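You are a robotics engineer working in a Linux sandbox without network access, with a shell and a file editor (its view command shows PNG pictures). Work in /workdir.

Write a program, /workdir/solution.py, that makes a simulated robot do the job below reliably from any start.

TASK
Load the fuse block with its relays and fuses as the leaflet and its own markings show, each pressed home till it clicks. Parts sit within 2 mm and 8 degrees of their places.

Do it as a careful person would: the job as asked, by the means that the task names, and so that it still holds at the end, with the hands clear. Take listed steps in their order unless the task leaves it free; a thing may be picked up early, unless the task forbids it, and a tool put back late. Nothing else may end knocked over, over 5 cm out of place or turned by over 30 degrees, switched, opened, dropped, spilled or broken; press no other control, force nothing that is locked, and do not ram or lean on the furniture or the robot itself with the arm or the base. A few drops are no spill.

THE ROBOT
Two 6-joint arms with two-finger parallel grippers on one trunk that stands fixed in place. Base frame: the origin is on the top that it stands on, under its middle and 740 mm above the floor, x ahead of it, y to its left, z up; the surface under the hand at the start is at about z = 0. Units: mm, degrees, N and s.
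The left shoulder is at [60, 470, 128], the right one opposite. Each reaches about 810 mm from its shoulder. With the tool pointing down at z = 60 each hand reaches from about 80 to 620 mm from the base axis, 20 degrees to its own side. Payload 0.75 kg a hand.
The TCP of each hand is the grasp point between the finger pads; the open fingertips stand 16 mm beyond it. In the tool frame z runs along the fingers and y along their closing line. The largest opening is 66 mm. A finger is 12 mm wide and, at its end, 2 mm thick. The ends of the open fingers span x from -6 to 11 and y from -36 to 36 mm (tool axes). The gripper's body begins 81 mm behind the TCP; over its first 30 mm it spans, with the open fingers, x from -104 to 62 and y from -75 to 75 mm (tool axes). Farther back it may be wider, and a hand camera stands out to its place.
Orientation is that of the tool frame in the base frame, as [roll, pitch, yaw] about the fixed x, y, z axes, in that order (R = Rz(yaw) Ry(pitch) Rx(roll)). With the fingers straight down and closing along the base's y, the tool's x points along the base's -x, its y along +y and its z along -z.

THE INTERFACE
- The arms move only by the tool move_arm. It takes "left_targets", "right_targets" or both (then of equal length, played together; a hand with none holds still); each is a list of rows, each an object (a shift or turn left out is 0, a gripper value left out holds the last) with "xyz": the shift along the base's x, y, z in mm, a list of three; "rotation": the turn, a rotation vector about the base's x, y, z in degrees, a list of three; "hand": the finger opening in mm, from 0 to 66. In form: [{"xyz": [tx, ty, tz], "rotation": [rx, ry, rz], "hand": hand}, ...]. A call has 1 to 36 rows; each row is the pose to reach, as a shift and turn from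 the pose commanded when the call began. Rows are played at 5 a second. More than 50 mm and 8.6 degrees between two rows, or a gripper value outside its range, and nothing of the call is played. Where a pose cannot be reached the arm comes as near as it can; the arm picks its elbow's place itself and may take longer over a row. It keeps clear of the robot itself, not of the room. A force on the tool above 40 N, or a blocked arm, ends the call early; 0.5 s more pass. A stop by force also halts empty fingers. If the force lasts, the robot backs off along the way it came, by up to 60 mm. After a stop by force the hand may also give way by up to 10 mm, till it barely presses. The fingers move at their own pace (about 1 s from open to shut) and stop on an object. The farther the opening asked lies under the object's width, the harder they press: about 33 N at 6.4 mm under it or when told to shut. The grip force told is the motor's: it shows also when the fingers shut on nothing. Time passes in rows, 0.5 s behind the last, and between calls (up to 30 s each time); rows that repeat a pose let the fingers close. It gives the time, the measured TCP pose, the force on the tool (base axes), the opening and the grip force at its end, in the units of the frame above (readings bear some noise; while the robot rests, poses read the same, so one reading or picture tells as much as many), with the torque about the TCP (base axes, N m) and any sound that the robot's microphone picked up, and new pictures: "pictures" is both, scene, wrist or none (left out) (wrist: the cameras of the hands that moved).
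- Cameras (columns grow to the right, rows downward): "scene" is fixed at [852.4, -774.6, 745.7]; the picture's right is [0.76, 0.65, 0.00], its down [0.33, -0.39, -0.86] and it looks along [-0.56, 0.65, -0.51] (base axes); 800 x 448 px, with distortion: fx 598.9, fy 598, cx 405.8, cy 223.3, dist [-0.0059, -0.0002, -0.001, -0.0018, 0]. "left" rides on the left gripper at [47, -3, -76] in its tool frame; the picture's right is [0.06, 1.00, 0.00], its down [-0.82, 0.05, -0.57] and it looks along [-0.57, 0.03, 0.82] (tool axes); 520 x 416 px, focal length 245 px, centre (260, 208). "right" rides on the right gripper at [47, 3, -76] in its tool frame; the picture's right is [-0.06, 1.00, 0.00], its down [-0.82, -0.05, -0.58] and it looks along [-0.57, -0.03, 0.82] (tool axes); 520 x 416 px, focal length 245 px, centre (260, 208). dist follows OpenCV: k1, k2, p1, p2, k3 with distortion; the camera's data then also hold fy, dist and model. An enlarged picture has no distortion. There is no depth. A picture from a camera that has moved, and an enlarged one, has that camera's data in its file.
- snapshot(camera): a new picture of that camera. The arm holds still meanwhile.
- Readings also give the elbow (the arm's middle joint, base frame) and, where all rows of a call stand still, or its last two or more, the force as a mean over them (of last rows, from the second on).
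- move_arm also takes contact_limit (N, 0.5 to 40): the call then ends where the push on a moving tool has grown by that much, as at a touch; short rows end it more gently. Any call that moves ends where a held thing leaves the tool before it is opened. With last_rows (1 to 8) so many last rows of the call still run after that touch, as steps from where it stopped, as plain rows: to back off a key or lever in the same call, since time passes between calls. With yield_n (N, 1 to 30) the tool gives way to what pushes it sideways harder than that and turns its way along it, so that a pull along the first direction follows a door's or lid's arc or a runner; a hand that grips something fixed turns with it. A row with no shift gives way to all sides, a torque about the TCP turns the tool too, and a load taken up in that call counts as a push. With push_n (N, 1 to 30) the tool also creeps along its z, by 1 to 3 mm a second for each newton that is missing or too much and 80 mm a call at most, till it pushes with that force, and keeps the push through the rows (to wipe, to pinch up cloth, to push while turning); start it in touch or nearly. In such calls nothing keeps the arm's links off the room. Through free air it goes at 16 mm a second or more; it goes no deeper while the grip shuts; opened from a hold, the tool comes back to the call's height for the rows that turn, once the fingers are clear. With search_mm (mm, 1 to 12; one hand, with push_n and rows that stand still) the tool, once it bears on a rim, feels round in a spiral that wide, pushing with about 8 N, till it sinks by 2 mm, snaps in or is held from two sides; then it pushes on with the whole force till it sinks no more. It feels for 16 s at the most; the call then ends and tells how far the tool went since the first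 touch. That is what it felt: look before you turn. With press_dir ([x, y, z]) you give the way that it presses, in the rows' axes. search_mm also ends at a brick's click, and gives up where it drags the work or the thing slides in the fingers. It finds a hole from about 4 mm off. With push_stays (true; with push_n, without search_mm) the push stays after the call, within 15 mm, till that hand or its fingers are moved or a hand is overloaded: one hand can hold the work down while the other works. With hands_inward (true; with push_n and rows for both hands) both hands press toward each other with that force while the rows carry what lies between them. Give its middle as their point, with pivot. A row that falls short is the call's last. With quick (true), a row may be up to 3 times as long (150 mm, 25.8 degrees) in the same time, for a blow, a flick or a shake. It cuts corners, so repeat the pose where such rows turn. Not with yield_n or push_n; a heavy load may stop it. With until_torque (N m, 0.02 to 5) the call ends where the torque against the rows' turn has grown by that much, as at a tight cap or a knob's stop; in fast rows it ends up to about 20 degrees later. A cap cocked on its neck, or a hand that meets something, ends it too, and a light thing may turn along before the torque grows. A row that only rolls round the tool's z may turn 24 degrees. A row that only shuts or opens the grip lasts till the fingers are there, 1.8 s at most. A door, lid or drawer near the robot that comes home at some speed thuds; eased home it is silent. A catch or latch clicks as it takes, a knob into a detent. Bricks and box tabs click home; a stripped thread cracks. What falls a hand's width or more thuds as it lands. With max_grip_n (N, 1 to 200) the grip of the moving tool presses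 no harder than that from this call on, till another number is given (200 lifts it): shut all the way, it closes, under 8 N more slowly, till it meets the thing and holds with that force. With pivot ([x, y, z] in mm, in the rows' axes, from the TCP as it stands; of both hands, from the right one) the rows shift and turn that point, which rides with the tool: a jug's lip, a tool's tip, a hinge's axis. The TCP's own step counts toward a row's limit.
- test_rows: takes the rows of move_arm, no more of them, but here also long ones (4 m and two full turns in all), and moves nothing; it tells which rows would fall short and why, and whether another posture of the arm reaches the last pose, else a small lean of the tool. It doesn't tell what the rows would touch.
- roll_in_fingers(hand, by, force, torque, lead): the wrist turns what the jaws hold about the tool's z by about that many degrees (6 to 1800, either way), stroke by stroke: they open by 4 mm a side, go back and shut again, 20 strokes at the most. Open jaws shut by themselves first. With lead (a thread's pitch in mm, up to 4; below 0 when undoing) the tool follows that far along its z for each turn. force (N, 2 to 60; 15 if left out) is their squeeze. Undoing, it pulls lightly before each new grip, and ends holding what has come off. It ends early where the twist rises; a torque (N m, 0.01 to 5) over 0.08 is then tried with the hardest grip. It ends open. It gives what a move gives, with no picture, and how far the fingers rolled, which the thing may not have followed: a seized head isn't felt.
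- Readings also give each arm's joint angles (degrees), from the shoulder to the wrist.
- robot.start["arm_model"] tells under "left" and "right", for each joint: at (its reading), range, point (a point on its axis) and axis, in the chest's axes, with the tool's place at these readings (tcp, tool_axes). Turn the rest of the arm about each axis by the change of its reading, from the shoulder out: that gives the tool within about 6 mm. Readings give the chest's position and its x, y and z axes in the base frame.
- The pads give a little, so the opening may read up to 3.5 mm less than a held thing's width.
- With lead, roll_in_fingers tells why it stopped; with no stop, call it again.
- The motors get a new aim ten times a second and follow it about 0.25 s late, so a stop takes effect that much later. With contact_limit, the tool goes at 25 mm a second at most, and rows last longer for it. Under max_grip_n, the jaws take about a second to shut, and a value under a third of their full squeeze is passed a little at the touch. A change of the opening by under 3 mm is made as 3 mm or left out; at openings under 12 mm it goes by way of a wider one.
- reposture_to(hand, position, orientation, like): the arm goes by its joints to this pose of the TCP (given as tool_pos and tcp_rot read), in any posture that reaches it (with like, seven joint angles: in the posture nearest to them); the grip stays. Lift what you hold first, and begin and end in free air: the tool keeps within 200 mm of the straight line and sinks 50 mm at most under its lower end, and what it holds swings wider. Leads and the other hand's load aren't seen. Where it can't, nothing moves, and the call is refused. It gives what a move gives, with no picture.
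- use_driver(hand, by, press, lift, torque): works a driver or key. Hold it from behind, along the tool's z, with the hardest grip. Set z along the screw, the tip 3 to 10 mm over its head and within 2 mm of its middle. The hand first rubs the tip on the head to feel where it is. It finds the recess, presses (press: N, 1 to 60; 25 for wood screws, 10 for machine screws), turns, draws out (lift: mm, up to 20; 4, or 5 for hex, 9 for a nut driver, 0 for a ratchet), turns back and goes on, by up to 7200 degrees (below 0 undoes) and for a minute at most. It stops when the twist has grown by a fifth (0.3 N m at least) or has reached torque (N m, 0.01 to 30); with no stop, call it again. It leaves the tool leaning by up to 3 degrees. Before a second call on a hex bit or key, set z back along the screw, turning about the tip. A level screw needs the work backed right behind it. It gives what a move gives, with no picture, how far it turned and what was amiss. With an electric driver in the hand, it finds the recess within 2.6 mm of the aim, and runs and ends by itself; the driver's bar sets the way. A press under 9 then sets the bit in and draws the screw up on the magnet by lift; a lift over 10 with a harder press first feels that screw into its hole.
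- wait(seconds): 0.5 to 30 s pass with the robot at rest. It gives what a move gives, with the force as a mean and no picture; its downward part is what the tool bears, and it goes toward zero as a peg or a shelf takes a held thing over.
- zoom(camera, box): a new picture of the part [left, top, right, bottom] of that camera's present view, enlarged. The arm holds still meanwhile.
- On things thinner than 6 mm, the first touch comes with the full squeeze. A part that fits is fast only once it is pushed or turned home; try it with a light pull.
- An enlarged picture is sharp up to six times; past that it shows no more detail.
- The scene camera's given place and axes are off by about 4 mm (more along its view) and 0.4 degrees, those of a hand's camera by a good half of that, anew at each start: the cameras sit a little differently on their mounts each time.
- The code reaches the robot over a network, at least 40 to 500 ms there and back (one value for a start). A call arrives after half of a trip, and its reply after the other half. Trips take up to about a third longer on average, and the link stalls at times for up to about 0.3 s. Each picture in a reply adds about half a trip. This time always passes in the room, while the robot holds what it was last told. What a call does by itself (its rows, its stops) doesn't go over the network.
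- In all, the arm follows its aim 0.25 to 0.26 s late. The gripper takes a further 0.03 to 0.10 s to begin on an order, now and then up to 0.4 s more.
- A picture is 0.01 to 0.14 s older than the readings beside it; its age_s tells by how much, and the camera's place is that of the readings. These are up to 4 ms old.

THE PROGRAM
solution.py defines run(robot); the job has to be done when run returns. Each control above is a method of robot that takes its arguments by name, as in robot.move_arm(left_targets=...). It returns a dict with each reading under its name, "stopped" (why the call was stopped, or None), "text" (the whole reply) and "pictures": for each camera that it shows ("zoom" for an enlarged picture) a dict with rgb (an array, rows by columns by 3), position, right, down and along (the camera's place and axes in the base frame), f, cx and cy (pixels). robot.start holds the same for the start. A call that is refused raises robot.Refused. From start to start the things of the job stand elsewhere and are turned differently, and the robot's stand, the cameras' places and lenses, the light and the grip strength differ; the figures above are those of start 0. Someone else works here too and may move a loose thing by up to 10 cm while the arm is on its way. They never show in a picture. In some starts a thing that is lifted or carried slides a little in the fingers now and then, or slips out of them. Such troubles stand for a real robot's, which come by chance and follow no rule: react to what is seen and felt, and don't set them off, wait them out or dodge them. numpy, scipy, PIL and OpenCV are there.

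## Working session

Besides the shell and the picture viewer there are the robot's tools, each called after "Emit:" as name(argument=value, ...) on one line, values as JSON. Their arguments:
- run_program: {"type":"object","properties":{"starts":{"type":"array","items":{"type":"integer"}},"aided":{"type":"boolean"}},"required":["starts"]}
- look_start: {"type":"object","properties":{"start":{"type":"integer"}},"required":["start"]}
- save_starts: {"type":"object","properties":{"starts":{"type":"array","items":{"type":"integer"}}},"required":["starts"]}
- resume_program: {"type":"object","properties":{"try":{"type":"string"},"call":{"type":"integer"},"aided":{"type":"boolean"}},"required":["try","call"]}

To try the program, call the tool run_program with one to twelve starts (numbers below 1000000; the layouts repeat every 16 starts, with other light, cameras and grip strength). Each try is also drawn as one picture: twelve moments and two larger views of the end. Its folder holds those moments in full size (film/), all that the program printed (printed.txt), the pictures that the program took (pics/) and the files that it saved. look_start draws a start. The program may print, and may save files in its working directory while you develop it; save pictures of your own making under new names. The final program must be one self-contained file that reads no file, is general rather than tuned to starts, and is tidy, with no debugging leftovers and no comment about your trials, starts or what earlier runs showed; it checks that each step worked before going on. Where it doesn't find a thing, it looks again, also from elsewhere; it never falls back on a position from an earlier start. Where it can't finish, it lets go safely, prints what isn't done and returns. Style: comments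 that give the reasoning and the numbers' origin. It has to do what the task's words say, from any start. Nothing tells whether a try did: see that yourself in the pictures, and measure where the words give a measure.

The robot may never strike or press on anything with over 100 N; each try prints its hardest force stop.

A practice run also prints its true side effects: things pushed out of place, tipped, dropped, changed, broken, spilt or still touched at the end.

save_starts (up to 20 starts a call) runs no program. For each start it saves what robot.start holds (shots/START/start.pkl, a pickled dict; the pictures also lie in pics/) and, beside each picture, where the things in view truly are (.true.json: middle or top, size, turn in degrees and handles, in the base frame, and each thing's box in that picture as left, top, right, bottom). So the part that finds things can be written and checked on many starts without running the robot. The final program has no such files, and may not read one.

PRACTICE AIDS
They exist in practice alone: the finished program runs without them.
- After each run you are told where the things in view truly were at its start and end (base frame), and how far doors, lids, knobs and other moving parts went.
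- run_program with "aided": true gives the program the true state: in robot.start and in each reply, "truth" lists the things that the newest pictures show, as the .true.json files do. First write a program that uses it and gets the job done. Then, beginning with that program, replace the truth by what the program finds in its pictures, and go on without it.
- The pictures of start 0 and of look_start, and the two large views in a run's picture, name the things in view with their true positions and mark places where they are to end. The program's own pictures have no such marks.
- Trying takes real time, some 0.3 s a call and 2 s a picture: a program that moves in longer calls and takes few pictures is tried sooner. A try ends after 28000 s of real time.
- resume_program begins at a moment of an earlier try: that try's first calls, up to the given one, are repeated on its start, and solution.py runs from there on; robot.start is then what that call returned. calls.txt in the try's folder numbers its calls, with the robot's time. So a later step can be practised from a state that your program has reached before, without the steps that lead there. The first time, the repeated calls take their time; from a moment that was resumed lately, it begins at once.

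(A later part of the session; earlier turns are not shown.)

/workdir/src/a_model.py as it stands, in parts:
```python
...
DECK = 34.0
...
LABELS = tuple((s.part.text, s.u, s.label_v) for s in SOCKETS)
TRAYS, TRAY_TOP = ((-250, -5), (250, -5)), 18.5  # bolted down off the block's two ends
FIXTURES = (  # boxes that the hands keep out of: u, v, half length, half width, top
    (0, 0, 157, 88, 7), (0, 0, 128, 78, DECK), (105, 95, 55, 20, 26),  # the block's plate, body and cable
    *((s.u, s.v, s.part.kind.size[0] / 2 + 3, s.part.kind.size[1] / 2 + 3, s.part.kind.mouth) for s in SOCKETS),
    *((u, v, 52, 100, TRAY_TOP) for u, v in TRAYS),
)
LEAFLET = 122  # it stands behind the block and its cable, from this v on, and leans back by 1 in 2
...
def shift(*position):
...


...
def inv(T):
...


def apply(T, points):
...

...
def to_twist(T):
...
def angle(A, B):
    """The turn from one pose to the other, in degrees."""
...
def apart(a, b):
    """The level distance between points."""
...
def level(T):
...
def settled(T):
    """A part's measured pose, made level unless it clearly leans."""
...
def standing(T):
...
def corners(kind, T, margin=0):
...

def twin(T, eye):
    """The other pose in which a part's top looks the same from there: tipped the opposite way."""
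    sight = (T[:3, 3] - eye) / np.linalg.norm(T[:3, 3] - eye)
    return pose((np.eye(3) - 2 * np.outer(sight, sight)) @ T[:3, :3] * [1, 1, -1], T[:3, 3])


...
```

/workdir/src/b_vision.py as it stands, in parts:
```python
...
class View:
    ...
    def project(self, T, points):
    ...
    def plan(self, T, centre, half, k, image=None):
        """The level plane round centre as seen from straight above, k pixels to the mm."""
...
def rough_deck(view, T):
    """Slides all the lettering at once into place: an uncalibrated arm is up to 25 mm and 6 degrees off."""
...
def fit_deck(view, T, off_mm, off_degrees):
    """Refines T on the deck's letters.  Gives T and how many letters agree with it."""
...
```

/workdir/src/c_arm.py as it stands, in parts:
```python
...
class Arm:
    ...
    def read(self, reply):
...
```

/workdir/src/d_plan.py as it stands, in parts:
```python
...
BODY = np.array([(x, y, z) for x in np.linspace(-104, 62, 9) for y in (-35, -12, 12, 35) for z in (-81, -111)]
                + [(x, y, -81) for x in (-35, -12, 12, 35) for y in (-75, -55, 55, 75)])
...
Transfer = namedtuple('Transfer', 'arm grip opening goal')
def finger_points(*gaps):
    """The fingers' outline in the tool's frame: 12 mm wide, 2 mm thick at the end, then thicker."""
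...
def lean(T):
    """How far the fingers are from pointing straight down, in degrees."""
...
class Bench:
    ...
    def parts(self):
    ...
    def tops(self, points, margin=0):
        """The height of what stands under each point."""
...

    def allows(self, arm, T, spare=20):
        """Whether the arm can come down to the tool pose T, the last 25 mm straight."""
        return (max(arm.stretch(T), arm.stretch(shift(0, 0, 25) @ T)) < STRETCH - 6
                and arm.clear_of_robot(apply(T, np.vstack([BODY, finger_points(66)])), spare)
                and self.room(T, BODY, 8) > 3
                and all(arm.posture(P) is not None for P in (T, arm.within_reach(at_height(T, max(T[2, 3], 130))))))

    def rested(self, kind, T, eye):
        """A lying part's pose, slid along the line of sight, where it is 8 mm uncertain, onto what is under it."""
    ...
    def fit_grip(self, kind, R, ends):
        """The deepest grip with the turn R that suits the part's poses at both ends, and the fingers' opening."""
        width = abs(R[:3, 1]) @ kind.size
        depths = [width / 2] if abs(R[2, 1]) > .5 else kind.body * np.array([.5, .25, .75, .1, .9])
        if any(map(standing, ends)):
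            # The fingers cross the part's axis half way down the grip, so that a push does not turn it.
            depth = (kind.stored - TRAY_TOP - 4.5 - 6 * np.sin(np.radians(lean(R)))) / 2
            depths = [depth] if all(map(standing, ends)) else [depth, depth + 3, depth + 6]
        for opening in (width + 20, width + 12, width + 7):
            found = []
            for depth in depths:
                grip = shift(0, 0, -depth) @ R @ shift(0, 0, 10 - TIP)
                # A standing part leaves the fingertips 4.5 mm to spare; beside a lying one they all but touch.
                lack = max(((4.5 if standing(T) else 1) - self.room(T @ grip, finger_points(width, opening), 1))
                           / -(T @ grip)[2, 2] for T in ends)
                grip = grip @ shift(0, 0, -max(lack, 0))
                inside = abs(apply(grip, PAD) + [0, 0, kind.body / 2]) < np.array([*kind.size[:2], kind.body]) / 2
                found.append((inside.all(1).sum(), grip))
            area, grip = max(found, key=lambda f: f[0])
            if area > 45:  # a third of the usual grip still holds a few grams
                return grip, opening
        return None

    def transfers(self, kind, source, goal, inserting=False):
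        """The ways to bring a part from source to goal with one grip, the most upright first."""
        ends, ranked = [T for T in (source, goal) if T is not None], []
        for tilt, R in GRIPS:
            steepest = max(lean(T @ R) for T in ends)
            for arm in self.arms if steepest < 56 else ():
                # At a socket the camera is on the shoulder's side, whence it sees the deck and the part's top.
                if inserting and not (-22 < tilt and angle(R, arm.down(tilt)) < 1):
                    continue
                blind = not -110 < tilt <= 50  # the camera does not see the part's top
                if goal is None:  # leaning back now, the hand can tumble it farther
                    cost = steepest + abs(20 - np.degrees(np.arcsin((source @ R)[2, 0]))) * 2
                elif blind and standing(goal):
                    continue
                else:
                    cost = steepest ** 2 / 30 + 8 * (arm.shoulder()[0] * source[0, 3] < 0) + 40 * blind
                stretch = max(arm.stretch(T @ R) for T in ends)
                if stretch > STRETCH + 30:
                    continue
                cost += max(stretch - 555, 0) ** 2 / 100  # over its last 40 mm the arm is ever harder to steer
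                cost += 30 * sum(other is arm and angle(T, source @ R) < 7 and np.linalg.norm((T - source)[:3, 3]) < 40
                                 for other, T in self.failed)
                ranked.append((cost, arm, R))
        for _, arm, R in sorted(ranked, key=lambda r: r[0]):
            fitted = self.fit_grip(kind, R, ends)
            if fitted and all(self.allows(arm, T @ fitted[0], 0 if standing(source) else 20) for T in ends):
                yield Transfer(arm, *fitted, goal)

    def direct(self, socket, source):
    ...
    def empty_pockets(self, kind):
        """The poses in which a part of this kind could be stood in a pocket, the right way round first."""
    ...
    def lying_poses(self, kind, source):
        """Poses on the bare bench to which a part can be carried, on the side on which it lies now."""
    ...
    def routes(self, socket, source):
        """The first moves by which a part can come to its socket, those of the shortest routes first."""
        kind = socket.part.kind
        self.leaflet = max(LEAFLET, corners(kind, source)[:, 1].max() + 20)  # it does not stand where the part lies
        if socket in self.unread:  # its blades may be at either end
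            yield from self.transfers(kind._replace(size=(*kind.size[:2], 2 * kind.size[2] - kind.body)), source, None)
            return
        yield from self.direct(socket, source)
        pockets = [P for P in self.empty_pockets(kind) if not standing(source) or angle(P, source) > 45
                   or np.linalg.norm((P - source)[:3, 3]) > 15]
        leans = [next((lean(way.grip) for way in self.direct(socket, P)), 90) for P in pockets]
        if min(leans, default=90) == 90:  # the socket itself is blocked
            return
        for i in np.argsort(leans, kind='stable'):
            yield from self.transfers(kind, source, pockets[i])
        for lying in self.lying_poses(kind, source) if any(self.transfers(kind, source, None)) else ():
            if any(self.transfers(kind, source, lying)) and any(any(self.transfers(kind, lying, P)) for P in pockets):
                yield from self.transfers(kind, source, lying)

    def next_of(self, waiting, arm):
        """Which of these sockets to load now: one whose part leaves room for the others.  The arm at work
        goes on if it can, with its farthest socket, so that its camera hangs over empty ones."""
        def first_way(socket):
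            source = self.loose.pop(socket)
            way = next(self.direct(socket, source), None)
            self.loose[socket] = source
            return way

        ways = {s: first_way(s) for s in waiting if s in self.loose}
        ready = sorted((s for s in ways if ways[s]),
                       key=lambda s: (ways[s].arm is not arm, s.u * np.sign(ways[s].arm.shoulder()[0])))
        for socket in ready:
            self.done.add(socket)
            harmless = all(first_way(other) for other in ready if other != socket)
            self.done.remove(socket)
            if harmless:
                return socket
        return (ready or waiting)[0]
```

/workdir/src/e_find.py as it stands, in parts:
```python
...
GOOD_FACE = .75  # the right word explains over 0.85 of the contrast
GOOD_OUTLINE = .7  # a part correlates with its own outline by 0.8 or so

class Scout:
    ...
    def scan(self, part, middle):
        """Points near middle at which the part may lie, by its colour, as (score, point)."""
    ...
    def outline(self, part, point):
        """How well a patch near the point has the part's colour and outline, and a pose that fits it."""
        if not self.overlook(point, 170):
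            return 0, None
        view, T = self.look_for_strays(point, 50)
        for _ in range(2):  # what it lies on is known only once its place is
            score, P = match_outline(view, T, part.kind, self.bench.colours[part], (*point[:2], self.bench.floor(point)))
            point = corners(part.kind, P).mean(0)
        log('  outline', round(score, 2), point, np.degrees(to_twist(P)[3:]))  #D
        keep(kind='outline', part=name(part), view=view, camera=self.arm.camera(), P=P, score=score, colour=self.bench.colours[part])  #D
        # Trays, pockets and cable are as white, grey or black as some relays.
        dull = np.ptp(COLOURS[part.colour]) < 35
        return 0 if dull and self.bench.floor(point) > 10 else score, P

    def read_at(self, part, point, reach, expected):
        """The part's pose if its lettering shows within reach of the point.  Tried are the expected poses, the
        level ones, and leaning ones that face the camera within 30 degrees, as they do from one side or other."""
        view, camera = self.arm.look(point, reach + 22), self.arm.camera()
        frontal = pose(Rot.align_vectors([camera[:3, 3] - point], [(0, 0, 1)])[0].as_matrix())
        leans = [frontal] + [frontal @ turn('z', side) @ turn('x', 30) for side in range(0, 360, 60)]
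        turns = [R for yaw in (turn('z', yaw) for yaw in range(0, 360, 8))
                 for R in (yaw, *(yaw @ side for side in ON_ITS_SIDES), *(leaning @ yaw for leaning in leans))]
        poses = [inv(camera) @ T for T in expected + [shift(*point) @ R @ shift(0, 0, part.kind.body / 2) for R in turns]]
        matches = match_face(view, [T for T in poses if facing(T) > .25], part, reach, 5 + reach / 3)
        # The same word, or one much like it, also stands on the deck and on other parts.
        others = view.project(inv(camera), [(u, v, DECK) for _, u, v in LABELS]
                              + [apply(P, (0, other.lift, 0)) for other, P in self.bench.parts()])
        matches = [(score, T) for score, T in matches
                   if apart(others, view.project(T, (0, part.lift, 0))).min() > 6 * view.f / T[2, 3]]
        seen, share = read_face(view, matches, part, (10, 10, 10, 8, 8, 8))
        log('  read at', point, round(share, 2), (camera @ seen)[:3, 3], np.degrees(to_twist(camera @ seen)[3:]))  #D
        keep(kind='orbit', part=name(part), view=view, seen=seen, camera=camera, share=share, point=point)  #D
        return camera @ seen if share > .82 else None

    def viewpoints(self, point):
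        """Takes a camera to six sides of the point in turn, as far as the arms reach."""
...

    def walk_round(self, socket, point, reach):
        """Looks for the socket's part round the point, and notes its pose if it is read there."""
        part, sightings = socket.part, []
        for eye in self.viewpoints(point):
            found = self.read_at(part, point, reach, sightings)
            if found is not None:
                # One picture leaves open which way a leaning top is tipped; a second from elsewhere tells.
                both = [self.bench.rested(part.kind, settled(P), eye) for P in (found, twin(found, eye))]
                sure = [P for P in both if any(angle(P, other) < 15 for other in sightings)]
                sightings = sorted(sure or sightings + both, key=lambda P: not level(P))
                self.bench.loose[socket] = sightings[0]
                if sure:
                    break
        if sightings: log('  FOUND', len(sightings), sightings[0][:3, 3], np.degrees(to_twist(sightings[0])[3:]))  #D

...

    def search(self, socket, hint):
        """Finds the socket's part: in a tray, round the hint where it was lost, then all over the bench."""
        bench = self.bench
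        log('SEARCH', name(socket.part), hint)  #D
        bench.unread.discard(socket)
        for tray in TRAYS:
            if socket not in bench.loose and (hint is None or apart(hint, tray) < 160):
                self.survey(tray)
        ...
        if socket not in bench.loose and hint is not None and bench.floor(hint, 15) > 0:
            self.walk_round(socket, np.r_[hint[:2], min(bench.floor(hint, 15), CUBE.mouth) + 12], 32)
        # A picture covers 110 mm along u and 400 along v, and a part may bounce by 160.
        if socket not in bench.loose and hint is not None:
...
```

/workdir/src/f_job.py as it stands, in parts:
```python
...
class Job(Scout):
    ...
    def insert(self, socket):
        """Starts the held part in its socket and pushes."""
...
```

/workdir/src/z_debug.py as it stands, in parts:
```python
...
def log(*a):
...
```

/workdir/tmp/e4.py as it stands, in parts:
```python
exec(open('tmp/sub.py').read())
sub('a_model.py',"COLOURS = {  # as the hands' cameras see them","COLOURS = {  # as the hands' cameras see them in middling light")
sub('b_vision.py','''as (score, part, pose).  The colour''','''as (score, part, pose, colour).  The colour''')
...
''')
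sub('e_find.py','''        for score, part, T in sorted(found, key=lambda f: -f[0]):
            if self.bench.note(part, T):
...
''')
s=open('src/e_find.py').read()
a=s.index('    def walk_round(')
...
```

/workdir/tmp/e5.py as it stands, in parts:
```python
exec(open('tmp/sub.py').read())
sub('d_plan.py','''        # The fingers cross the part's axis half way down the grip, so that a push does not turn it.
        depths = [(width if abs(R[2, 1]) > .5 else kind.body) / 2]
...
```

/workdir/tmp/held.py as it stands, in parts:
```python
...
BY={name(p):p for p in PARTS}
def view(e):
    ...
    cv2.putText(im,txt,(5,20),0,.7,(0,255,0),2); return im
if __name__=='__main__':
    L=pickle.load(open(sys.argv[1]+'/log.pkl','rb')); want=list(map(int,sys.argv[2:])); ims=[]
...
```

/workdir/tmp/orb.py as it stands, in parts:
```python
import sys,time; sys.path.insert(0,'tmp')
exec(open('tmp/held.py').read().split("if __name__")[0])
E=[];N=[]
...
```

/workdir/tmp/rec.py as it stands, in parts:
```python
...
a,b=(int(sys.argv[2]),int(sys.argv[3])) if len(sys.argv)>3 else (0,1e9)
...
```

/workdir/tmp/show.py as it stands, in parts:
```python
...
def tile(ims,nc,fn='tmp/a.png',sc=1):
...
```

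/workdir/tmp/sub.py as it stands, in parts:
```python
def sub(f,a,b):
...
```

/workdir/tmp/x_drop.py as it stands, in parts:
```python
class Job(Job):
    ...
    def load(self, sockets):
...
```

```bash
cd /workdir; python tmp/dr.py 'runs/032*' | sed 's/!no arm can take/!noarm/g' | cut -c1-330; grep -h "outline" runs/032*/log.txt | awk '{printf "%s ", $3}'; grep -B8 "passed its limit" runs/032_start5/log.txt | sed 's/  */ /g' | cut -c1-150
```

```text
032_start0
  green micro FOG 235A[-278 -85][-369 -30 19] 
  white micro HORN 297B[-99 -2][-180 32 8] F2 [-179 17 7] [-9 -122 122] 555pocket !something is in the F2 [-170 17 7] [-7 123 -123] 613pocket !something is in the F2 [-170 17 7] [-7 123 -123] 652pocket ... +21 F2 [-170 17 7] [-7 123 -123]
  yellow maxi 20 923A[271 33][322 41 21] 
  pink cartridge 30 1066A[227 -44][219 -33 23] F2 [220 -23 24] [-89 -2 2] 1296SOCK OK 1327pocket 1359SOCK OK 
  red cartridge 50 1166A[272 -0][378 -51 6] F2 [383 -70 7] [76 -64 76] 1212SOCK !it slipped out of F2 [-15 -63 42] [39 89 68] 1393lay !something is in the F2 [-13 -66 41] [50 89 70] 1436lay ... +18 OK
032_start2
  blue cube MAIN 92A[-219 10][-238 87 35] 207tumble F2 [-389 183 14] [-125 -3 -125] 248lay !it is not where F2 [-349 233 14] [-126 -2 -126] 275lay 297pocket 328SOCK ... +1 OK
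  orange maxi 40 548A[228 79][214 82 32] F2 [186 87 33] [-12 -89 -12] 601lay 626pocket 655SOCK OK 
  green cartridge 40 746A[216 -5][262 -63 22] F1 [252 -51 22] [38 -103 -103] 915pocket 945SOCK OK 
  red cartridge 50 802A[276 -10][349 2 4] F2 [332 -14 6] [-30 -109 109] 976lay 995pocket !it is not where F2 [424 110 6] [-42 100 -100] 1027pocket 1062SOCK OK 
  yellow cartridge 60 823SOCK !the fingers did not 849SOCK OK 
  pink cartridge 30 692SOCK OK 876SOCK !it is not where 888SOCK OK 
032_start4
  black cube FAN 178A[-285 19][-267 -8 31] F4 [-247 3 32] [57 85 85] 204pocket !something is in the F4 [-247 3 32] [57 84 84] 245pocket !something is in the F4 [-247 3 32] [57 84 84] 287pocket ... +5 OK
  white micro HORN 465A[-222 -20][-241 -28 30] F2 [-256 -33 30] [24 -87 24] 487lay 510pocket 549SOCK OK 
  yellow maxi 20 702B[101 -50][92 -31 43] 762tumble F2 [382 177 4] [-69 -68 68] 809lay 828pocket !it slipped out of 865SOCK !it is not where 876SOCK ... +1 OK
  pink cartridge 30 921C[-104 -49][219 -41 23] F2 [-103 -50 69] [0 0 0] 1123SOCK OK 1154SOCK OK !noarm 
  blue cartridge 20 997A[228 -86][176 -42 5] F2 [189 -60 6] [89 13 13] F2 [188 -58 6] [89 13 13] !noarm F2 [188 -58 6] [89 13 13] !noarm F2 [188 -57 6] [89 13 13] !noarm F2 [188 -57 6] [89 13 13] ... +9 F2 [187 -55 6] [89 14 14]
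  red cartridge 50 1071C[-33 -48][-39 -42 51] F2 [-51 -32 62] [-39 -49 8] 1582lay !something is in the F2 [-50 -31 62] [-39 -49 8] 1615lay !something is in the F1 [-47 -35 55] [-38 -48 7] 1635SOCK ... +21 !noarm
032_start5
  red maxi 50 359A[222 34][228 20 21] F1 [243 -2 57] [0 -0 0] 376SOCK !it is not where F1 [246 -8 57] [0 0 0] 400SOCK !it is not where F1 [246 -8 56] [0 -0 0] 424SOCK ... +14 OK
  blue maxi 60 489A[278 82][282 66 21] 655tumble F2 [459 120 4] [68 70 70] 698pocket 729SOCK OK 
  yellow maxi 20 558SOCK !the fingers did not F1 [274 30 36] [0 -0 0] 584SOCK 604C[97 -51][102 -46 60] F1 [97 -58 75] [0 0 0] 626SOCK OK 
  pink cartridge 30 785A[268 -44][227 -40 21] F2 [217 -49 36] [-0 -0 0] F2 [347 40 7] [109 31 -109] 1110SOCK OK 1143lay !it is not where F2 [365 92 7] [106 34 -106] 1180lay ... +4 !noarm
  green cartridge 40 821B[180 -12][175 95 3] F1 [157 78 2] [85 -34 -34] F2 [161 82 6] [85 -34 -34] 1393lay 1418pocket 1452SOCK OK 
  yellow cartridge 60 974SOCK OK !noarm 
0.73 0.59 0.51 0.52 0.46 0.53 0.58 0.95 0.95 0.69 0.68 0.65 0.9 0.69 0.67 0.83 0.89 0.93 0.53 0.88 0.92 0.39 0.51 0.46 0.35 0.29 0.3 0.35 0.41 0.46 0.35 0.29 0.41 0.42 0.35 0.39 0.41 0.38 0.38 0.38 0.87 0.96 0.18 0.93 0.94 0.19 1556 test right hand would fall short: row 2, 3, 4 (row 2: joint 6 at its end (1 is at the shoulder); short by 39.0 mm and 49.0 degrees; another postu
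1556 == red maxi fuse 50 right lean 46.0 goal [221. 41.33 36.1 0. 0. 3.14]
1561 part 0.96 [227.39 -0.39 19.76] [ 88.23 -12.08 -12.53]
1561 grip miss [-1.8 7.73 39.44]
1563 part 0.95 [227.74 -0.75 19.95] [ 88.54 -12.39 -12.45]
1563 grip miss [-1.46 0.19 25.21]
1565 part 0.95 [228.67 -0.14 19.57] [ 88.78 -11.96 -11.96]
1565 grip miss [-2.52 0.27 0.1 ]
1566 ! stopped in row 3 (right hand): the force on the tool passed its limit at 44 N (the readings are from after the stop) [reset] [] [ 1. -0.79 4.2 
```

```bash
cd /workdir && for x in "0 555 567" "0 613 625" "4 204 215" "0 1393 1404" "4 1582 1593" "2 823 833" "5 558 568"; do set -- $x; python tmp/rec.py runs/032_start$1 $2 $3 -v | grep -v "SEARCH\|part 0" | sed 's/stopped in row//; s/(.*hand): the force.*as far//' | cut -c1-100 | tr '\n' ';'; echo; done; python - <<'EOF'
import pickle,glob,cv2,numpy as np
def get(r,calls):
    L=pickle.load(open(f'runs/{r}/log.pkl','rb'))
    pc=[e['call'] for e in L if e['kind'] in('zoom','snapshot') or e.get('args',{}).get('pictures')]
    byn={}
    for f in glob.glob(f'runs/{r}/pics/*.png'): byn.setdefault(int(f.split('/')[-1].split('_')[0]),f)
    ns=sorted(n for n in byn if n); out=[]
    tr=[int(l[:5]) for l in open(f'runs/{r}/log.txt') if 'TROUBLE' in l]
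    for c in calls:
        c=min(t for t in tr if t>=c)+2
        im=cv2.resize(cv2.imread(byn[ns[pc.index(c)]]),(520,416)); cv2.putText(im,f'{r} {c}',(5,25),0,.8,(0,255,0),2); out.append(im)
    return out
ims=get('032_start0',[555,613,1393])+get('032_start4',[204,1582])+get('032_start2',[823])+get('032_start5',[558,1143])
cv2.imwrite('tmp/a.png',cv2.resize(np.vstack([np.hstack(ims[i:i+4]) for i in (0,4)]),None,fx=.7,fy=.7))
EOF
```

```text
555 == white micro relay HORN right lean 44.0 goal [-277. -30.3 40.2 0. 0. 0. ];562 grip miss [-1.32 0.53 34.49];564 grip miss [0.03 -0.17 23.51];565 move miss [5.7 -0.99 4.56] [-0.04 0.45 0.44 -1.02 -0.1 0.22] [0 1 1 1 0 0];566 grip miss [5.7 -0.99 1.56];
613 == white micro relay HORN right lean 44.0 goal [-277. -30.3 40.2 0. 0. 0. ];620 grip miss [-2.03 -2.41 33.75];622 grip miss [0.64 -1.15 24.64];623 !  6  along as;624 move miss [-0.21 0.69 18.48] [0.06 2.55 0.41 0.11 -2.68 -1.37] [1 1 1 1 0 0];624 TROUBLE something is in the way of the fingers;
204 == black cube relay FAN right lean 48.0 goal [-277.67 23.5 40.2 -0. -0. -1.57];208 move miss [0.93 3.18 -5.06] [0.22 -0.7 0.69 0.57 -0.46 -0.48] [0 1 0 1 0 0];210 grip miss [4.79 3.63 31.89];211 move miss [1.01 -0.55 -6.27] [0. -0.31 -0.5 -0.26 0.27 0.34] [1 1 0 1 0 0];212 grip miss [0.88 -0.68 17.9 ];213 move miss [-4.78 0.78 14.51] [0.01 0.35 1.46 -0.44 -0.43 -1.15] [1 1 1 1 0 0];214 TROUBLE something is in the way of the fingers;
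     test other x 1;1393 == red cartridge fuse 50 right lean 22.16 goal [9.55 -174.55 6. 1.48 0.61 0.61];1399 grip miss [1.85 -0.13 35.56];1401 grip miss [-0.09 1.01 23.74];1402 move miss [5.05 5.77 7.31] [-0.78 0.64 0.54 -0.36 -0.25 -0.3 ] [0 1 1 0 0 1];1404 grip miss [5.36 2.18 0.85];
1582 == red cartridge fuse 50 right lean 37.63 goal [390.45 50.45 7. 0.61 -1.48 0.61];1585 grip miss [-4.75 1.57 40.16];1587 grip miss [-0.07 -2.55 28.25];1589 grip miss [-0.06 -0.2 24.95];1590 !  5  along as;1591 move miss [1.45 18.14 25.9 ] [1.99 1.13 3.41 0.23 -3.57 -0.85] [1 1 1 1 0 0];1591 TROUBLE something is in the way of the fingers;
     test other x 1;823 == yellow cartridge fuse 60 right lean 0.0 goal [-8. -49. 61.3 0. 0. 0. ];829 grip miss [-0.33 3.7 35.64];831 grip miss [-1.2 0.02 24.71];833 grip miss [-0.88 -0.51 1.33];
558 == yellow maxi fuse 20 right lean 0.0 goal [98. -49. 69.3 0. 0. 0. ];562 grip miss [1.89 4.04 34.34];564 grip miss [-0.76 -0.39 23.22];566 grip miss [0.39 0.16 -0.08];568 TROUBLE the fingers did not close on it;
```

View /workdir/tmp/a.png

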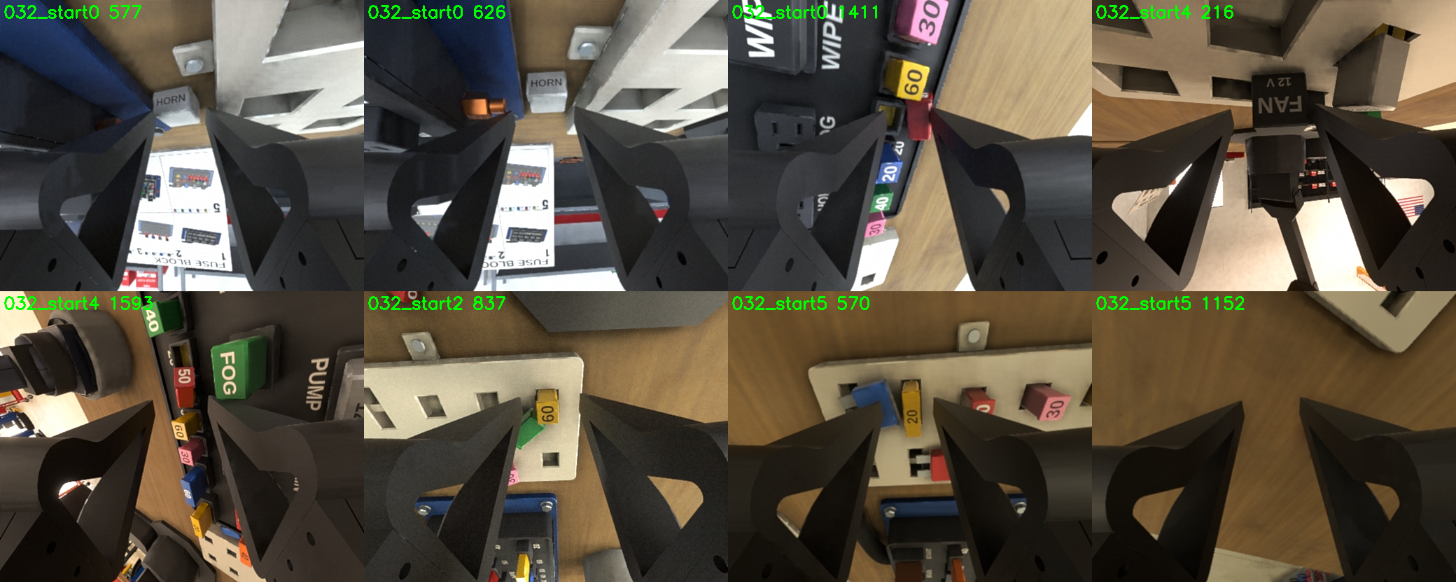

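```bash
cd /workdir && cat > tmp/ol.py <<'EOF'
import sys; sys.path.insert(0,'tmp')
exec(open('tmp/held.py').read().split("if __name__")[0])
ims=[]
for r in sorted(glob.glob(sys.argv[1])):
  for e in pickle.load(open(r+'/log.pkl','rb')):
    if e['kind']=='outline' and e['score']>float(sys.argv[2]):
        v=view(e); im=v.rgb.copy(); q=v.project(inv(e['camera']),corners(BY[e['part']].kind,e['P']))
        cv2.polylines(im,[cv2.convexHull(q.astype('i4'))],True,(255,0,255),2); cv2.putText(im,f"{r[-2:]} {e['call']} {e['score']:.2f} {e['part'][:9]}",(5,35),0,1.1,(0,255,0),3); ims.append(im)
tile(ims[:28],7,'tmp/a.png',.4)
EOF
python tmp/ol.py 'runs/032*' .5
```

```text
(no output)
```

View /workdir/tmp/a.png

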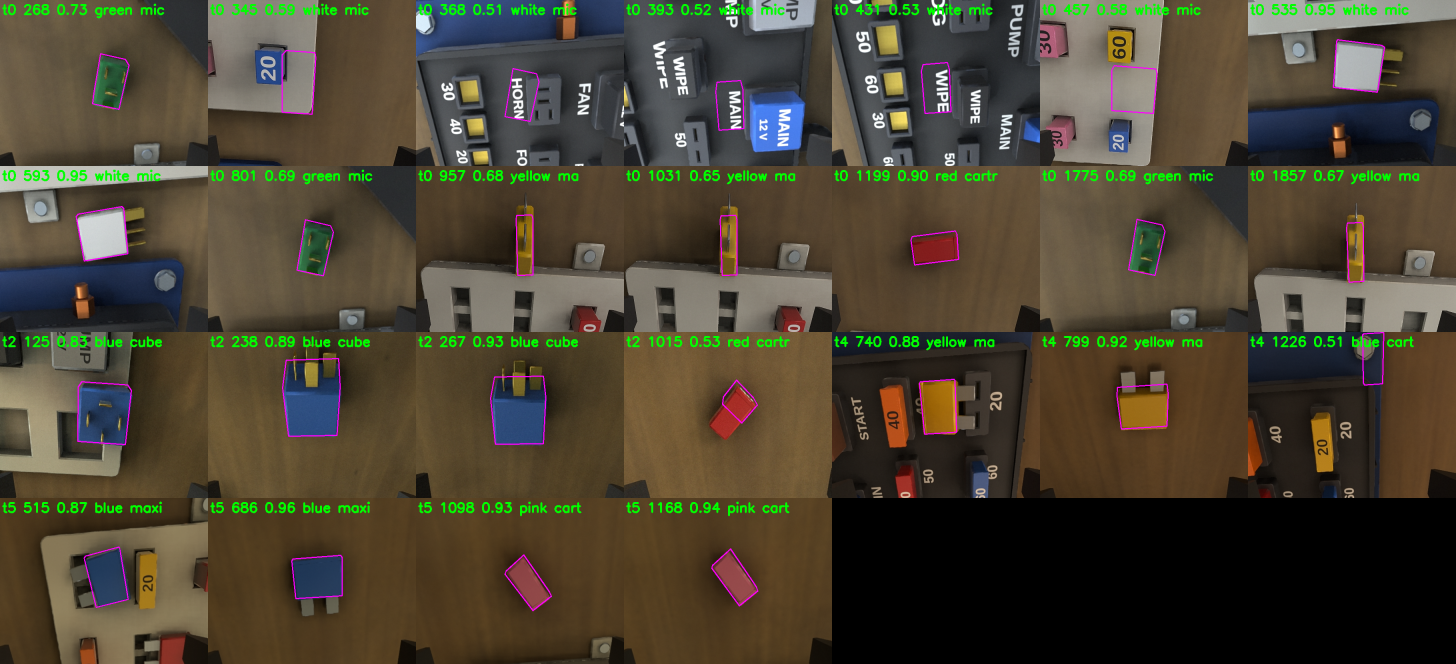

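```bash
cd /workdir && python - <<'EOF'
import sys; sys.path.insert(0,'tmp')
exec(open('tmp/held.py').read().split("if __name__")[0])
ims=[]
for e in pickle.load(open('runs/031_start0/log.pkl','rb')):
    if e['kind']=='scan' and e['call'] in (329,331):
        v=view(e); T,n=fit_deck(v,rough_deck(v,inv(e['camera'])),15,4)
        for z in (7,22):
            im=v.plan(T,(-170,0,z),(50,100),3,v.rgb)
            for u in range(-220,-119,10): cv2.line(im,((u+220)*3,0),((u+220)*3,600),(0,255,0) if u%50==0 else (90,90,90),1)
            for w in range(-100,101,20): cv2.putText(im,str(w),(0,(w+100)*3+4),0,.4,(255,0,0),1); cv2.line(im,(30,(w+100)*3),(300,(w+100)*3),(90,90,90),1)
            ims.append(im)
cv2.imwrite('tmp/a.png',np.hstack(ims)[...,::-1])
EOF
```

```text
(no output)
```

View /workdir/tmp/a.png

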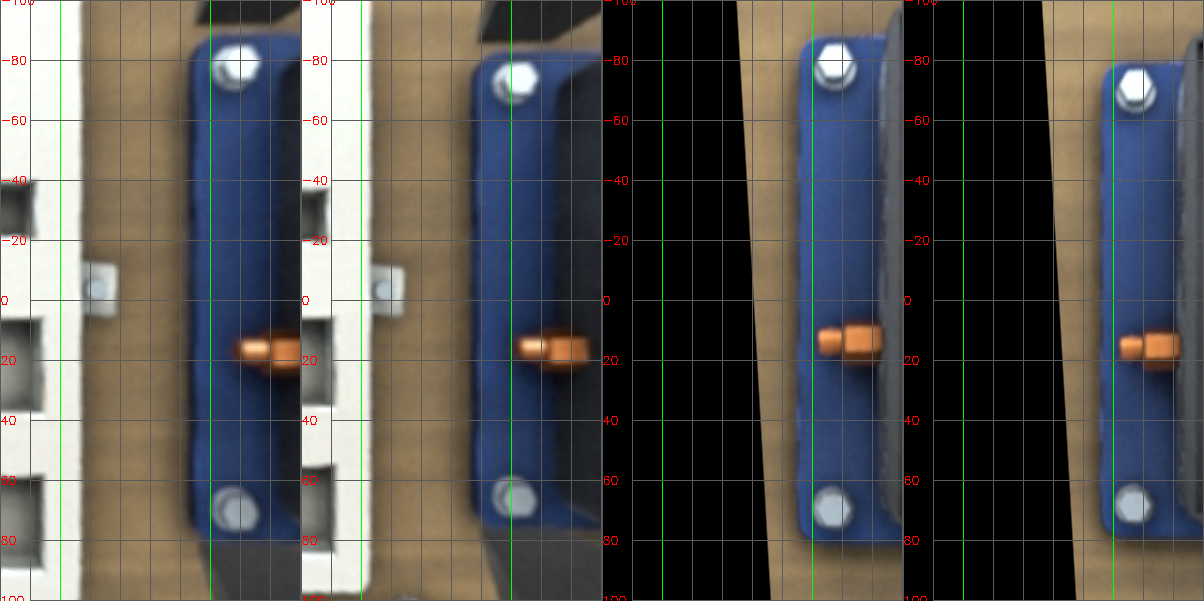

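```bash
cd /workdir && cat > tmp/e6.py <<'EOF'
exec(open('tmp/sub.py').read())
sub('a_model.py','''    (0, 0, 157, 88, 7), (0, 0, 128, 78, DECK), (105, 95, 55, 20, 26),  # the block's plate, body and cable
''','''    (0, -4, 156, 85, 7), *((u, v, 7, 7, 14) for u in (-143, 143) for v in (-76, 68)),  # the block's plate and bolts
    (0, 0, 128, 78, DECK), (105, 95, 55, 20, 26), (-137, 15, 10, 6, 28),  # its body, cable and stud
''')
sub('a_model.py','''    *((u, v, 52, 100, TRAY_TOP) for u, v in TRAYS),
''','''    *((u, v, *box) for u, v in TRAYS for box in ((53, 100, TRAY_TOP), (68, 9, 5))),  # the trays and their tabs
''')
sub('d_plan.py','''    def allows(self, arm, T, spare=20):''','''    def allows(self, arm, T, spare=20, opening=66):''')
sub('d_plan.py','''[BODY, finger_points(66)]''','''[BODY, finger_points(opening)]''')
sub('d_plan.py','''            fitted = self.fit_grip(kind, R, ends)
            if fitted and all(self.allows(arm, T @ fitted[0], 0 if standing(source) else 20) for T in ends):
                yield Transfer(arm, *fitted, goal)
''','''            grip, opening = self.fit_grip(kind, R, ends)
            if opening and all(self.allows(arm, T @ grip, 0 if standing(source) else 15, opening) for T in ends):
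                yield Transfer(arm, grip, opening, goal)
''')
sub('d_plan.py','''                return grip, opening
        return None
''','''                return grip, opening
        return None, None
''')
s=open('src/d_plan.py').read()
a=s.index("        yield from self.direct(socket, source)\n"); b=s.index('    def next_of')
s=s[:a]+'''        if source[2, 2] > .75:
            yield from self.direct(socket, source)
        pockets = [P for P in self.empty_pockets(kind) if not standing(source) or angle(P, source) > 45
                   or np.linalg.norm((P - source)[:3, 3]) > 15]
        leans = [next((lean(way.grip) for way in self.direct(socket, P)), 90) for P in pockets]
        if min(leans, default=90) == 90:  # the socket itself is blocked
            return
        by_pocket = (way for i in np.argsort(leans, kind='stable') for way in self.transfers(kind, source, pockets[i]))
        by_bench = self.by_bench(kind, source, pockets)
        # To stand a lying part up the hand leans by 45 degrees, which takes the open bench.
        crowded = not standing(source) and self.tops([corners(kind, source).mean(0)], 35)[0] > 0
        for ways in (by_bench, by_pocket) if crowded else (by_pocket, by_bench):
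            yield from ways

    def by_bench(self, kind, source, pockets):
        for lying in self.lying_poses(kind, source) if any(self.transfers(kind, source, None)) else ():
            if any(self.transfers(kind, source, lying)) and any(any(self.transfers(kind, lying, P)) for P in pockets):
                yield from self.transfers(kind, source, lying)

'''+s[b:]
open('src/d_plan.py','w').write(s)
sub('e_find.py','GOOD_OUTLINE = .7  # a part correlates with its own outline by 0.8 or so','GOOD_OUTLINE = .62  # a lying part correlates by 0.9, one with its blades up by 0.7, other patches by under 0.6')
sub('e_find.py','''        others = view.project(inv(camera), [(u, v, DECK) for _, u, v in LABELS]
                              + [apply(P, (0, other.lift, 0)) for other, P in self.bench.parts()])
        matches = [(score, T) for score, T in matches
                   if apart(others, view.project(T, (0, part.lift, 0))).min() > 6 * view.f / T[2, 3]]
''','''        words = np.array([(u, v, DECK, 6) for _, u, v in LABELS]
                         + [(*apply(P, (0, other.lift, 0)), 14) for other, P in self.bench.parts()])
        pixels, radii = view.project(inv(camera), words[:, :3]), words[:, 3]
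        matches = [(score, T) for score, T in matches
                   if (apart(pixels, view.project(T, (0, part.lift, 0))) > radii * view.f / T[2, 3]).all()]
''')
s=open('src/e_find.py').read()
a=s.index('    def walk_round('); b=s.index('    def search(self')
s=s[:a]+'''    def walk_round(self, part, point, reach):
        """The part's pose if it can be read near the point from any side."""
        sightings = []
        for eye in self.viewpoints(point):
            found = self.read_at(part, point, reach, sightings)
            if found is not None:
                # One picture leaves open which way a leaning top is tipped; a second from elsewhere tells.
                both = [self.bench.rested(part.kind, settled(P), eye) for P in (found, twin(found, eye))]
                sure = [P for P in both if any(angle(P, other) < 15 for other in sightings)]
                sightings = sorted(sure or sightings + both, key=lambda P: not level(P))
                if sure:
                    break
        return sightings[0] if sightings else None

    def examine(self, socket, point, reach):
        """Notes the pose of the socket's part if it is near the point."""
        part = socket.part
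        score, shape = self.outline(part, point)
        if score > GOOD_OUTLINE:
            point = middle_of(part.kind, shape)
        found = self.walk_round(part, point, reach)
        if found is not None:
            # With the wrist rolled round, the camera is up to 10 mm off; the view from above is truer.
            better = (point - middle_of(part.kind, found)) * (score > .8)
            self.bench.loose[socket] = shift(*better[:2], 0) @ found if np.hypot(*better[:2]) < 16 else found
            log('  FOUND', better[:2], self.bench.loose[socket][:3, 3], np.degrees(to_twist(found)[3:]))  #D
        elif score > GOOD_OUTLINE:
            self.bench.loose[socket] = shape
            self.bench.unread.add(socket)

    def search_by_colour(self, socket, middles):
        """Follows up the six likeliest patches that show round these points."""
        tried = []
        for _, point in sorted((spot for p in middles for spot in self.scan(socket.part, p)), key=lambda s: -s[0]):
            if socket not in self.bench.loose and len(tried) < 6 and all(apart(point, p) > 20 for p in tried):
                log('  spot', _, point)  #D
                tried.append(point)
                self.examine(socket, point, 14)

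'''+s[b:]
s=s.replace("self.walk_round(socket, np.r_[hint","self.examine(socket, np.r_[hint").replace("point = corners(part.kind, P).mean(0)","point = middle_of(part.kind, P)")
open('src/e_find.py','w').write(s)
sub('d_plan.py','corners(kind, source).mean(0)','middle_of(kind, source)')
sub('a_model.py','''def twin(T, eye):''','''def middle_of(kind, T):
    return apply(T, (0, 0, -kind.body / 2))


def twin(T, eye):''')
EOF
python tmp/e6.py; python tmp/off.py | grep -c NONE; python tmp/off.py 5 0 | cut -c1-250; grep -h -A1 "spot " runs/032_start0/log.txt | grep -v "^--" | sed 's/  */ /g' | cut -c1-60 | sed -n 3,18p;  python build.py tmp/x_drop.py
```

```text
0
5 FAN:l24o20 PUMP:r36 MAIN:r18 START:r22 WIPE:r24o20 FOG:l24o20 HORN:l14o20 50:r0o20 60:r0o20 40:r0o20 20:r0o20 30:r0 40:r0 20:r0 50:r0 60:r0 30:r0 3.7
0 START:r2o20 MAIN:r0o20 PUMP:r0o20 FAN:r0o20 WIPE:r0o20 FOG:r0o20 HORN:r0o20 50:l0o20 60:l0o20 40:l0o20 20:l0o20 30:l16o20 40:l10 20:l6 50:l0 60:l0 30:l0 3.4
 338 spot 0.37 [ 212.54 -106.9 10. ]
 345 outline 0.59 [216.48 -99.48 30. ] [ 0. 90. 0.]
 360 spot 0.33 [-108.89 -15.47 50. ]
 368 outline 0.51 [-101.82 -14.94 47. ] [ 23.49 178.46 0. ]
 388 spot 0.32 [ 9.68 23.1 50. ]
 393 outline 0.52 [23.12 23.7 47. ] [180. 0. 0.]
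 413 spot 0.31 [213.96 95.95 10. ]
 415 outline 0.46 [214.71 92.44 31.5 ] [180. 0. 0.]
 424 spot 0.3 [ -8.89 -21.19 50. ]
 431 outline 0.53 [ -5.98 -20.99 47. ] [180. 0. 0.]
 449 spot 0.3 [258.25 -99.76 30. ]
 457 outline 0.58 [253.22 -93.9 26.25] [90. 0. 0.]
 528 spot 0.51 [164.29 242.86 10. ]
 528 spot 0.48 [-168.57 25.71 10. ]
 535 outline 0.95 [-177.3 29.72 7.75] [ 10.68 122.05 122.05]
 591 spot 0.4 [-164.45 30.48 10. ]
1711 lines
```

Emit:
run_program(starts=[0,4,6,9], aided=true)

```text
start 0: the program ran to its end; ended at 2495 s after 1271 calls; force stops 0; side effects: none; picture: runs/033_start0/film.png
truly, at the start (base frame, mm): black cube relay middle [127.0, -294.0, 22.0], turned 89.0 degrees; grey cube relay middle [77.0, -292.0, 22.0], turned 89.0 degrees; blue cube relay middle [128.0, -240.0, 22.0], turned 89.0 degrees; brown cube relay middle [78.0, -238.0, 22.0], turned 89.0 degrees; white micro relay middle [178.0, -241.0, 22.0], turned 89.0 degrees; green micro relay middle [227.0, -296.0, 22.0], turned 89.0 degrees; black micro relay middle [177.0, -295.0, 22.0], turned 89.0 degrees; red maxi fuse middle [124.0, 207.0, 20.0], turned 89.0 degrees; orange maxi fuse middle [84.0, 208.0, 20.0], turned 89.0 degrees; yellow maxi fuse middle [125.0, 261.0, 20.0], turned 89.0 degrees; blue maxi fuse middle [85.0, 262.0, 20.0], turned 89.0 degrees; pink cartridge fuse middle [204.0, 205.0, 24.0], turned 89.0 degrees; green cartridge fuse middle [164.0, 206.0, 24.0], turned 89.0 degrees; blue cartridge fuse middle [244.0, 204.0, 24.0], turned 89.0 degrees; red cartridge fuse middle [165.0, 260.0, 24.0], turned 89.0 degrees; yellow cartridge fuse middle [245.0, 258.0, 24.0], turned 89.0 degrees
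truly, at the end (base frame, mm): black cube relay middle [102.0, -109.0, 56.0], turned 88.0 degrees; grey cube relay middle [104.0, -47.0, 55.0], turned 88.0 degrees; blue cube relay middle [105.0, 15.0, 55.0], turned 88.0 degrees; brown cube relay middle [107.0, 77.0, 55.0], turned 89.0 degrees; white micro relay middle [153.0, -113.0, 55.0], turned 88.0 degrees; green micro relay middle [154.0, -65.0, 55.0], turned 88.0 degrees; black micro relay middle [156.0, -17.0, 55.0], turned 89.0 degrees; red maxi fuse middle [157.0, 33.0, 53.0], turned 89.0 degrees; orange maxi fuse middle [158.0, 81.0, 53.0], turned 89.0 degrees; yellow maxi fuse middle [206.0, 80.0, 53.0], turned 89.0 degrees; blue maxi fuse middle [205.0, 31.0, 53.0], turned 89.0 degrees; pink cartridge fuse middle [204.0, -2.0, 48.0], turned 89.0 degrees; green cartridge fuse middle [202.0, -98.0, 48.0], turned 89.0 degrees; blue cartridge fuse middle [202.0, -74.0, 48.0], turned 89.0 degrees; red cartridge fuse middle [203.0, -50.0, 48.0], turned 88.0 degrees; yellow cartridge fuse middle [204.0, -26.0, 48.0], turned 88.0 degrees
OUTCOME []

start 4: the program ran to its end; ended at 3439 s after 1535 calls; force stops 0; side effects: none; picture: runs/033_start4/film.png
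truly, at the start (base frame, mm): black cube relay middle [205.0, 229.0, 22.0], turned -83.0 degrees; grey cube relay middle [255.0, 234.0, 22.0], turned -83.0 degrees; blue cube relay middle [211.0, 175.0, 22.0], turned -83.0 degrees; brown cube relay middle [261.0, 181.0, 22.0], turned -83.0 degrees; white micro relay middle [162.0, 169.0, 22.0], turned -83.0 degrees; green micro relay middle [106.0, 217.0, 22.0], turned -83.0 degrees; black micro relay middle [155.0, 223.0, 22.0], turned -83.0 degrees; red maxi fuse middle [277.0, -267.0, 20.0], turned -83.0 degrees; orange maxi fuse middle [317.0, -262.0, 20.0], turned -83.0 degrees; yellow maxi fuse middle [283.0, -320.0, 20.0], turned -83.0 degrees; blue maxi fuse middle [323.0, -316.0, 20.0], turned -83.0 degrees; pink cartridge fuse middle [197.0, -276.0, 24.0], turned -83.0 degrees; green cartridge fuse middle [237.0, -271.0, 24.0], turned -83.0 degrees; blue cartridge fuse middle [158.0, -280.0, 24.0], turned -83.0 degrees; red cartridge fuse middle [243.0, -325.0, 24.0], turned -83.0 degrees; yellow cartridge fuse middle [164.0, -334.0, 24.0], turned -83.0 degrees
truly, at the end (base frame, mm): black cube relay middle [255.0, 49.0, 55.0], turned -83.0 degrees; grey cube relay middle [262.0, -13.0, 55.0], turned -83.0 degrees; blue cube relay middle [269.0, -74.0, 55.0], turned -83.0 degrees; brown cube relay middle [276.0, -136.0, 55.0], turned -83.0 degrees; white micro relay middle [204.0, 46.0, 55.0], turned -84.0 degrees; green micro relay middle [209.0, -2.0, 55.0], turned -84.0 degrees; black micro relay middle [215.0, -49.0, 55.0], turned -83.0 degrees; red maxi fuse middle [220.0, -99.0, 53.0], turned -83.0 degrees; orange maxi fuse middle [226.0, -146.0, 53.0], turned -83.0 degrees; yellow maxi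 fuse middle [178.0, -152.0, 53.0], turned -83.0 degrees; blue maxi fuse middle [173.0, -104.0, 53.0], turned -83.0 degrees; pink cartridge fuse middle [169.0, -71.0, 48.0], turned -83.0 degrees; green cartridge fuse middle [158.0, 25.0, 48.0], turned -83.0 degrees; blue cartridge fuse middle [161.0, 1.0, 48.0], turned -83.0 degrees; red cartridge fuse middle [163.0, -23.0, 48.0], turned -84.0 degrees; yellow cartridge fuse middle [166.0, -46.0, 48.0], turned -83.0 degrees
OUTCOME [('pink cartridge fuse 30', False)]

start 6: the program ran to its end; ended at 3520 s after 1700 calls; force stops 0; side effects: none; picture: runs/033_start6/film.png
truly, at the start (base frame, mm): black cube relay middle [381.0, 128.0, 22.0], turned -95.0 degrees; grey cube relay middle [431.0, 124.0, 22.0], turned -95.0 degrees; blue cube relay middle [377.0, 74.0, 22.0], turned -95.0 degrees; brown cube relay middle [426.0, 70.0, 22.0], turned -95.0 degrees; white micro relay middle [327.0, 78.0, 22.0], turned -95.0 degrees; green micro relay middle [282.0, 136.0, 22.0], turned -95.0 degrees; black micro relay middle [331.0, 132.0, 22.0], turned -95.0 degrees; red maxi fuse middle [354.0, -372.0, 20.0], turned -95.0 degrees; orange maxi fuse middle [394.0, -375.0, 20.0], turned -95.0 degrees; yellow maxi fuse middle [349.0, -425.0, 20.0], turned -95.0 degrees; blue maxi fuse middle [389.0, -429.0, 20.0], turned -95.0 degrees; pink cartridge fuse middle [274.0, -365.0, 24.0], turned -95.0 degrees; green cartridge fuse middle [314.0, -368.0, 24.0], turned -95.0 degrees; blue cartridge fuse middle [234.0, -361.0, 24.0], turned -95.0 degrees; red cartridge fuse middle [309.0, -422.0, 24.0], turned -95.0 degrees; yellow cartridge fuse middle [230.0, -415.0, 24.0], turned -95.0 degrees
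truly, at the end (base frame, mm): black cube relay middle [395.0, -58.0, 55.0], turned -95.0 degrees; grey cube relay middle [389.0, -120.0, 55.0], turned -95.0 degrees; blue cube relay middle [384.0, -181.0, 55.0], turned -95.0 degrees; brown cube relay middle [513.0, -302.0, 19.0], turned -170.0 degrees; white micro relay middle [344.0, -50.0, 55.0], turned -94.0 degrees; green micro relay middle [340.0, -98.0, 55.0], turned -95.0 degrees; black micro relay middle [336.0, -146.0, 55.0], turned -95.0 degrees; red maxi fuse middle [331.0, -196.0, 53.0], turned -95.0 degrees; orange maxi fuse middle [327.0, -244.0, 53.0], turned -95.0 degrees; yellow maxi fuse middle [280.0, -240.0, 53.0], turned -95.0 degrees; blue maxi fuse middle [284.0, -192.0, 53.0], turned -95.0 degrees; pink cartridge fuse middle [297.0, -39.0, 48.0], turned -95.0 degrees; green cartridge fuse middle [295.0, -63.0, 48.0], turned -95.0 degrees; blue cartridge fuse middle [293.0, -86.0, 48.0], turned -95.0 degrees; red cartridge fuse middle [291.0, -110.0, 48.0], turned -95.0 degrees; yellow cartridge fuse middle [316.0, -128.0, 41.0], turned -135.0 degrees
OUTCOME [('brown cube relay START', False), ('yellow cartridge fuse 60', False)]

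start 9: the program ran to its end; ended at 4080 s after 1901 calls; force stops 0; side effects: none; picture: runs/033_start9/film.png
truly, at the start (base frame, mm): black cube relay middle [131.0, -277.0, 22.0], turned 90.0 degrees; grey cube relay middle [81.0, -277.0, 22.0], turned 90.0 degrees; blue cube relay middle [131.0, -223.0, 22.0], turned 90.0 degrees; brown cube relay middle [81.0, -223.0, 22.0], turned 90.0 degrees; white micro relay middle [181.0, -224.0, 22.0], turned 90.0 degrees; green micro relay middle [231.0, -278.0, 22.0], turned 90.0 degrees; black micro relay middle [181.0, -278.0, 22.0], turned 90.0 degrees; red maxi fuse middle [119.0, 223.0, 20.0], turned 90.0 degrees; yellow maxi fuse middle [120.0, 277.0, 20.0], turned 90.0 degrees; pink cartridge fuse middle [199.0, 222.0, 24.0], turned 90.0 degrees; green cartridge fuse middle [159.0, 223.0, 24.0], turned 90.0 degrees; blue cartridge fuse middle [239.0, 222.0, 24.0], turned 90.0 degrees; red cartridge fuse middle [160.0, 277.0, 24.0], turned 90.0 degrees; yellow cartridge fuse middle [240.0, 276.0, 24.0], turned 90.0 degrees; pink cartridge fuse middle [200.0, 276.0, 24.0], turned 90.0 degrees
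truly, at the end (base frame, mm): black cube relay middle [103.0, -93.0, 55.0], turned 90.0 degrees; grey cube relay middle [104.0, -31.0, 55.0], turned 90.0 degrees; blue cube relay middle [104.0, 31.0, 55.0], turned 90.0 degrees; brown cube relay middle [104.0, 93.0, 55.0], turned 90.0 degrees; white micro relay middle [138.0, -107.0, 53.0], turned 89.0 degrees; green micro relay middle [154.0, -49.0, 55.0], turned 89.0 degrees; black micro relay middle [155.0, -1.0, 55.0], turned 89.0 degrees; red maxi fuse middle [155.0, 50.0, 53.0], turned 90.0 degrees; orange maxi fuse middle [155.0, 97.0, 53.0], turned 90.0 degrees; yellow maxi fuse middle [204.0, 97.0, 53.0], turned 90.0 degrees; blue maxi fuse middle [203.0, 49.0, 53.0], turned 90.0 degrees; pink cartridge fuse middle [202.0, -104.0, 48.0], turned 89.0 degrees; green cartridge fuse middle [202.0, -81.0, 48.0], turned 89.0 degrees; blue cartridge fuse middle [202.0, -57.0, 48.0], turned 90.0 degrees; red cartridge fuse middle [203.0, -33.0, 48.0], turned 90.0 degrees; yellow cartridge fuse middle [203.0, -8.0, 48.0], turned 89.0 degrees
OUTCOME [('white micro relay HORN', False)]
```

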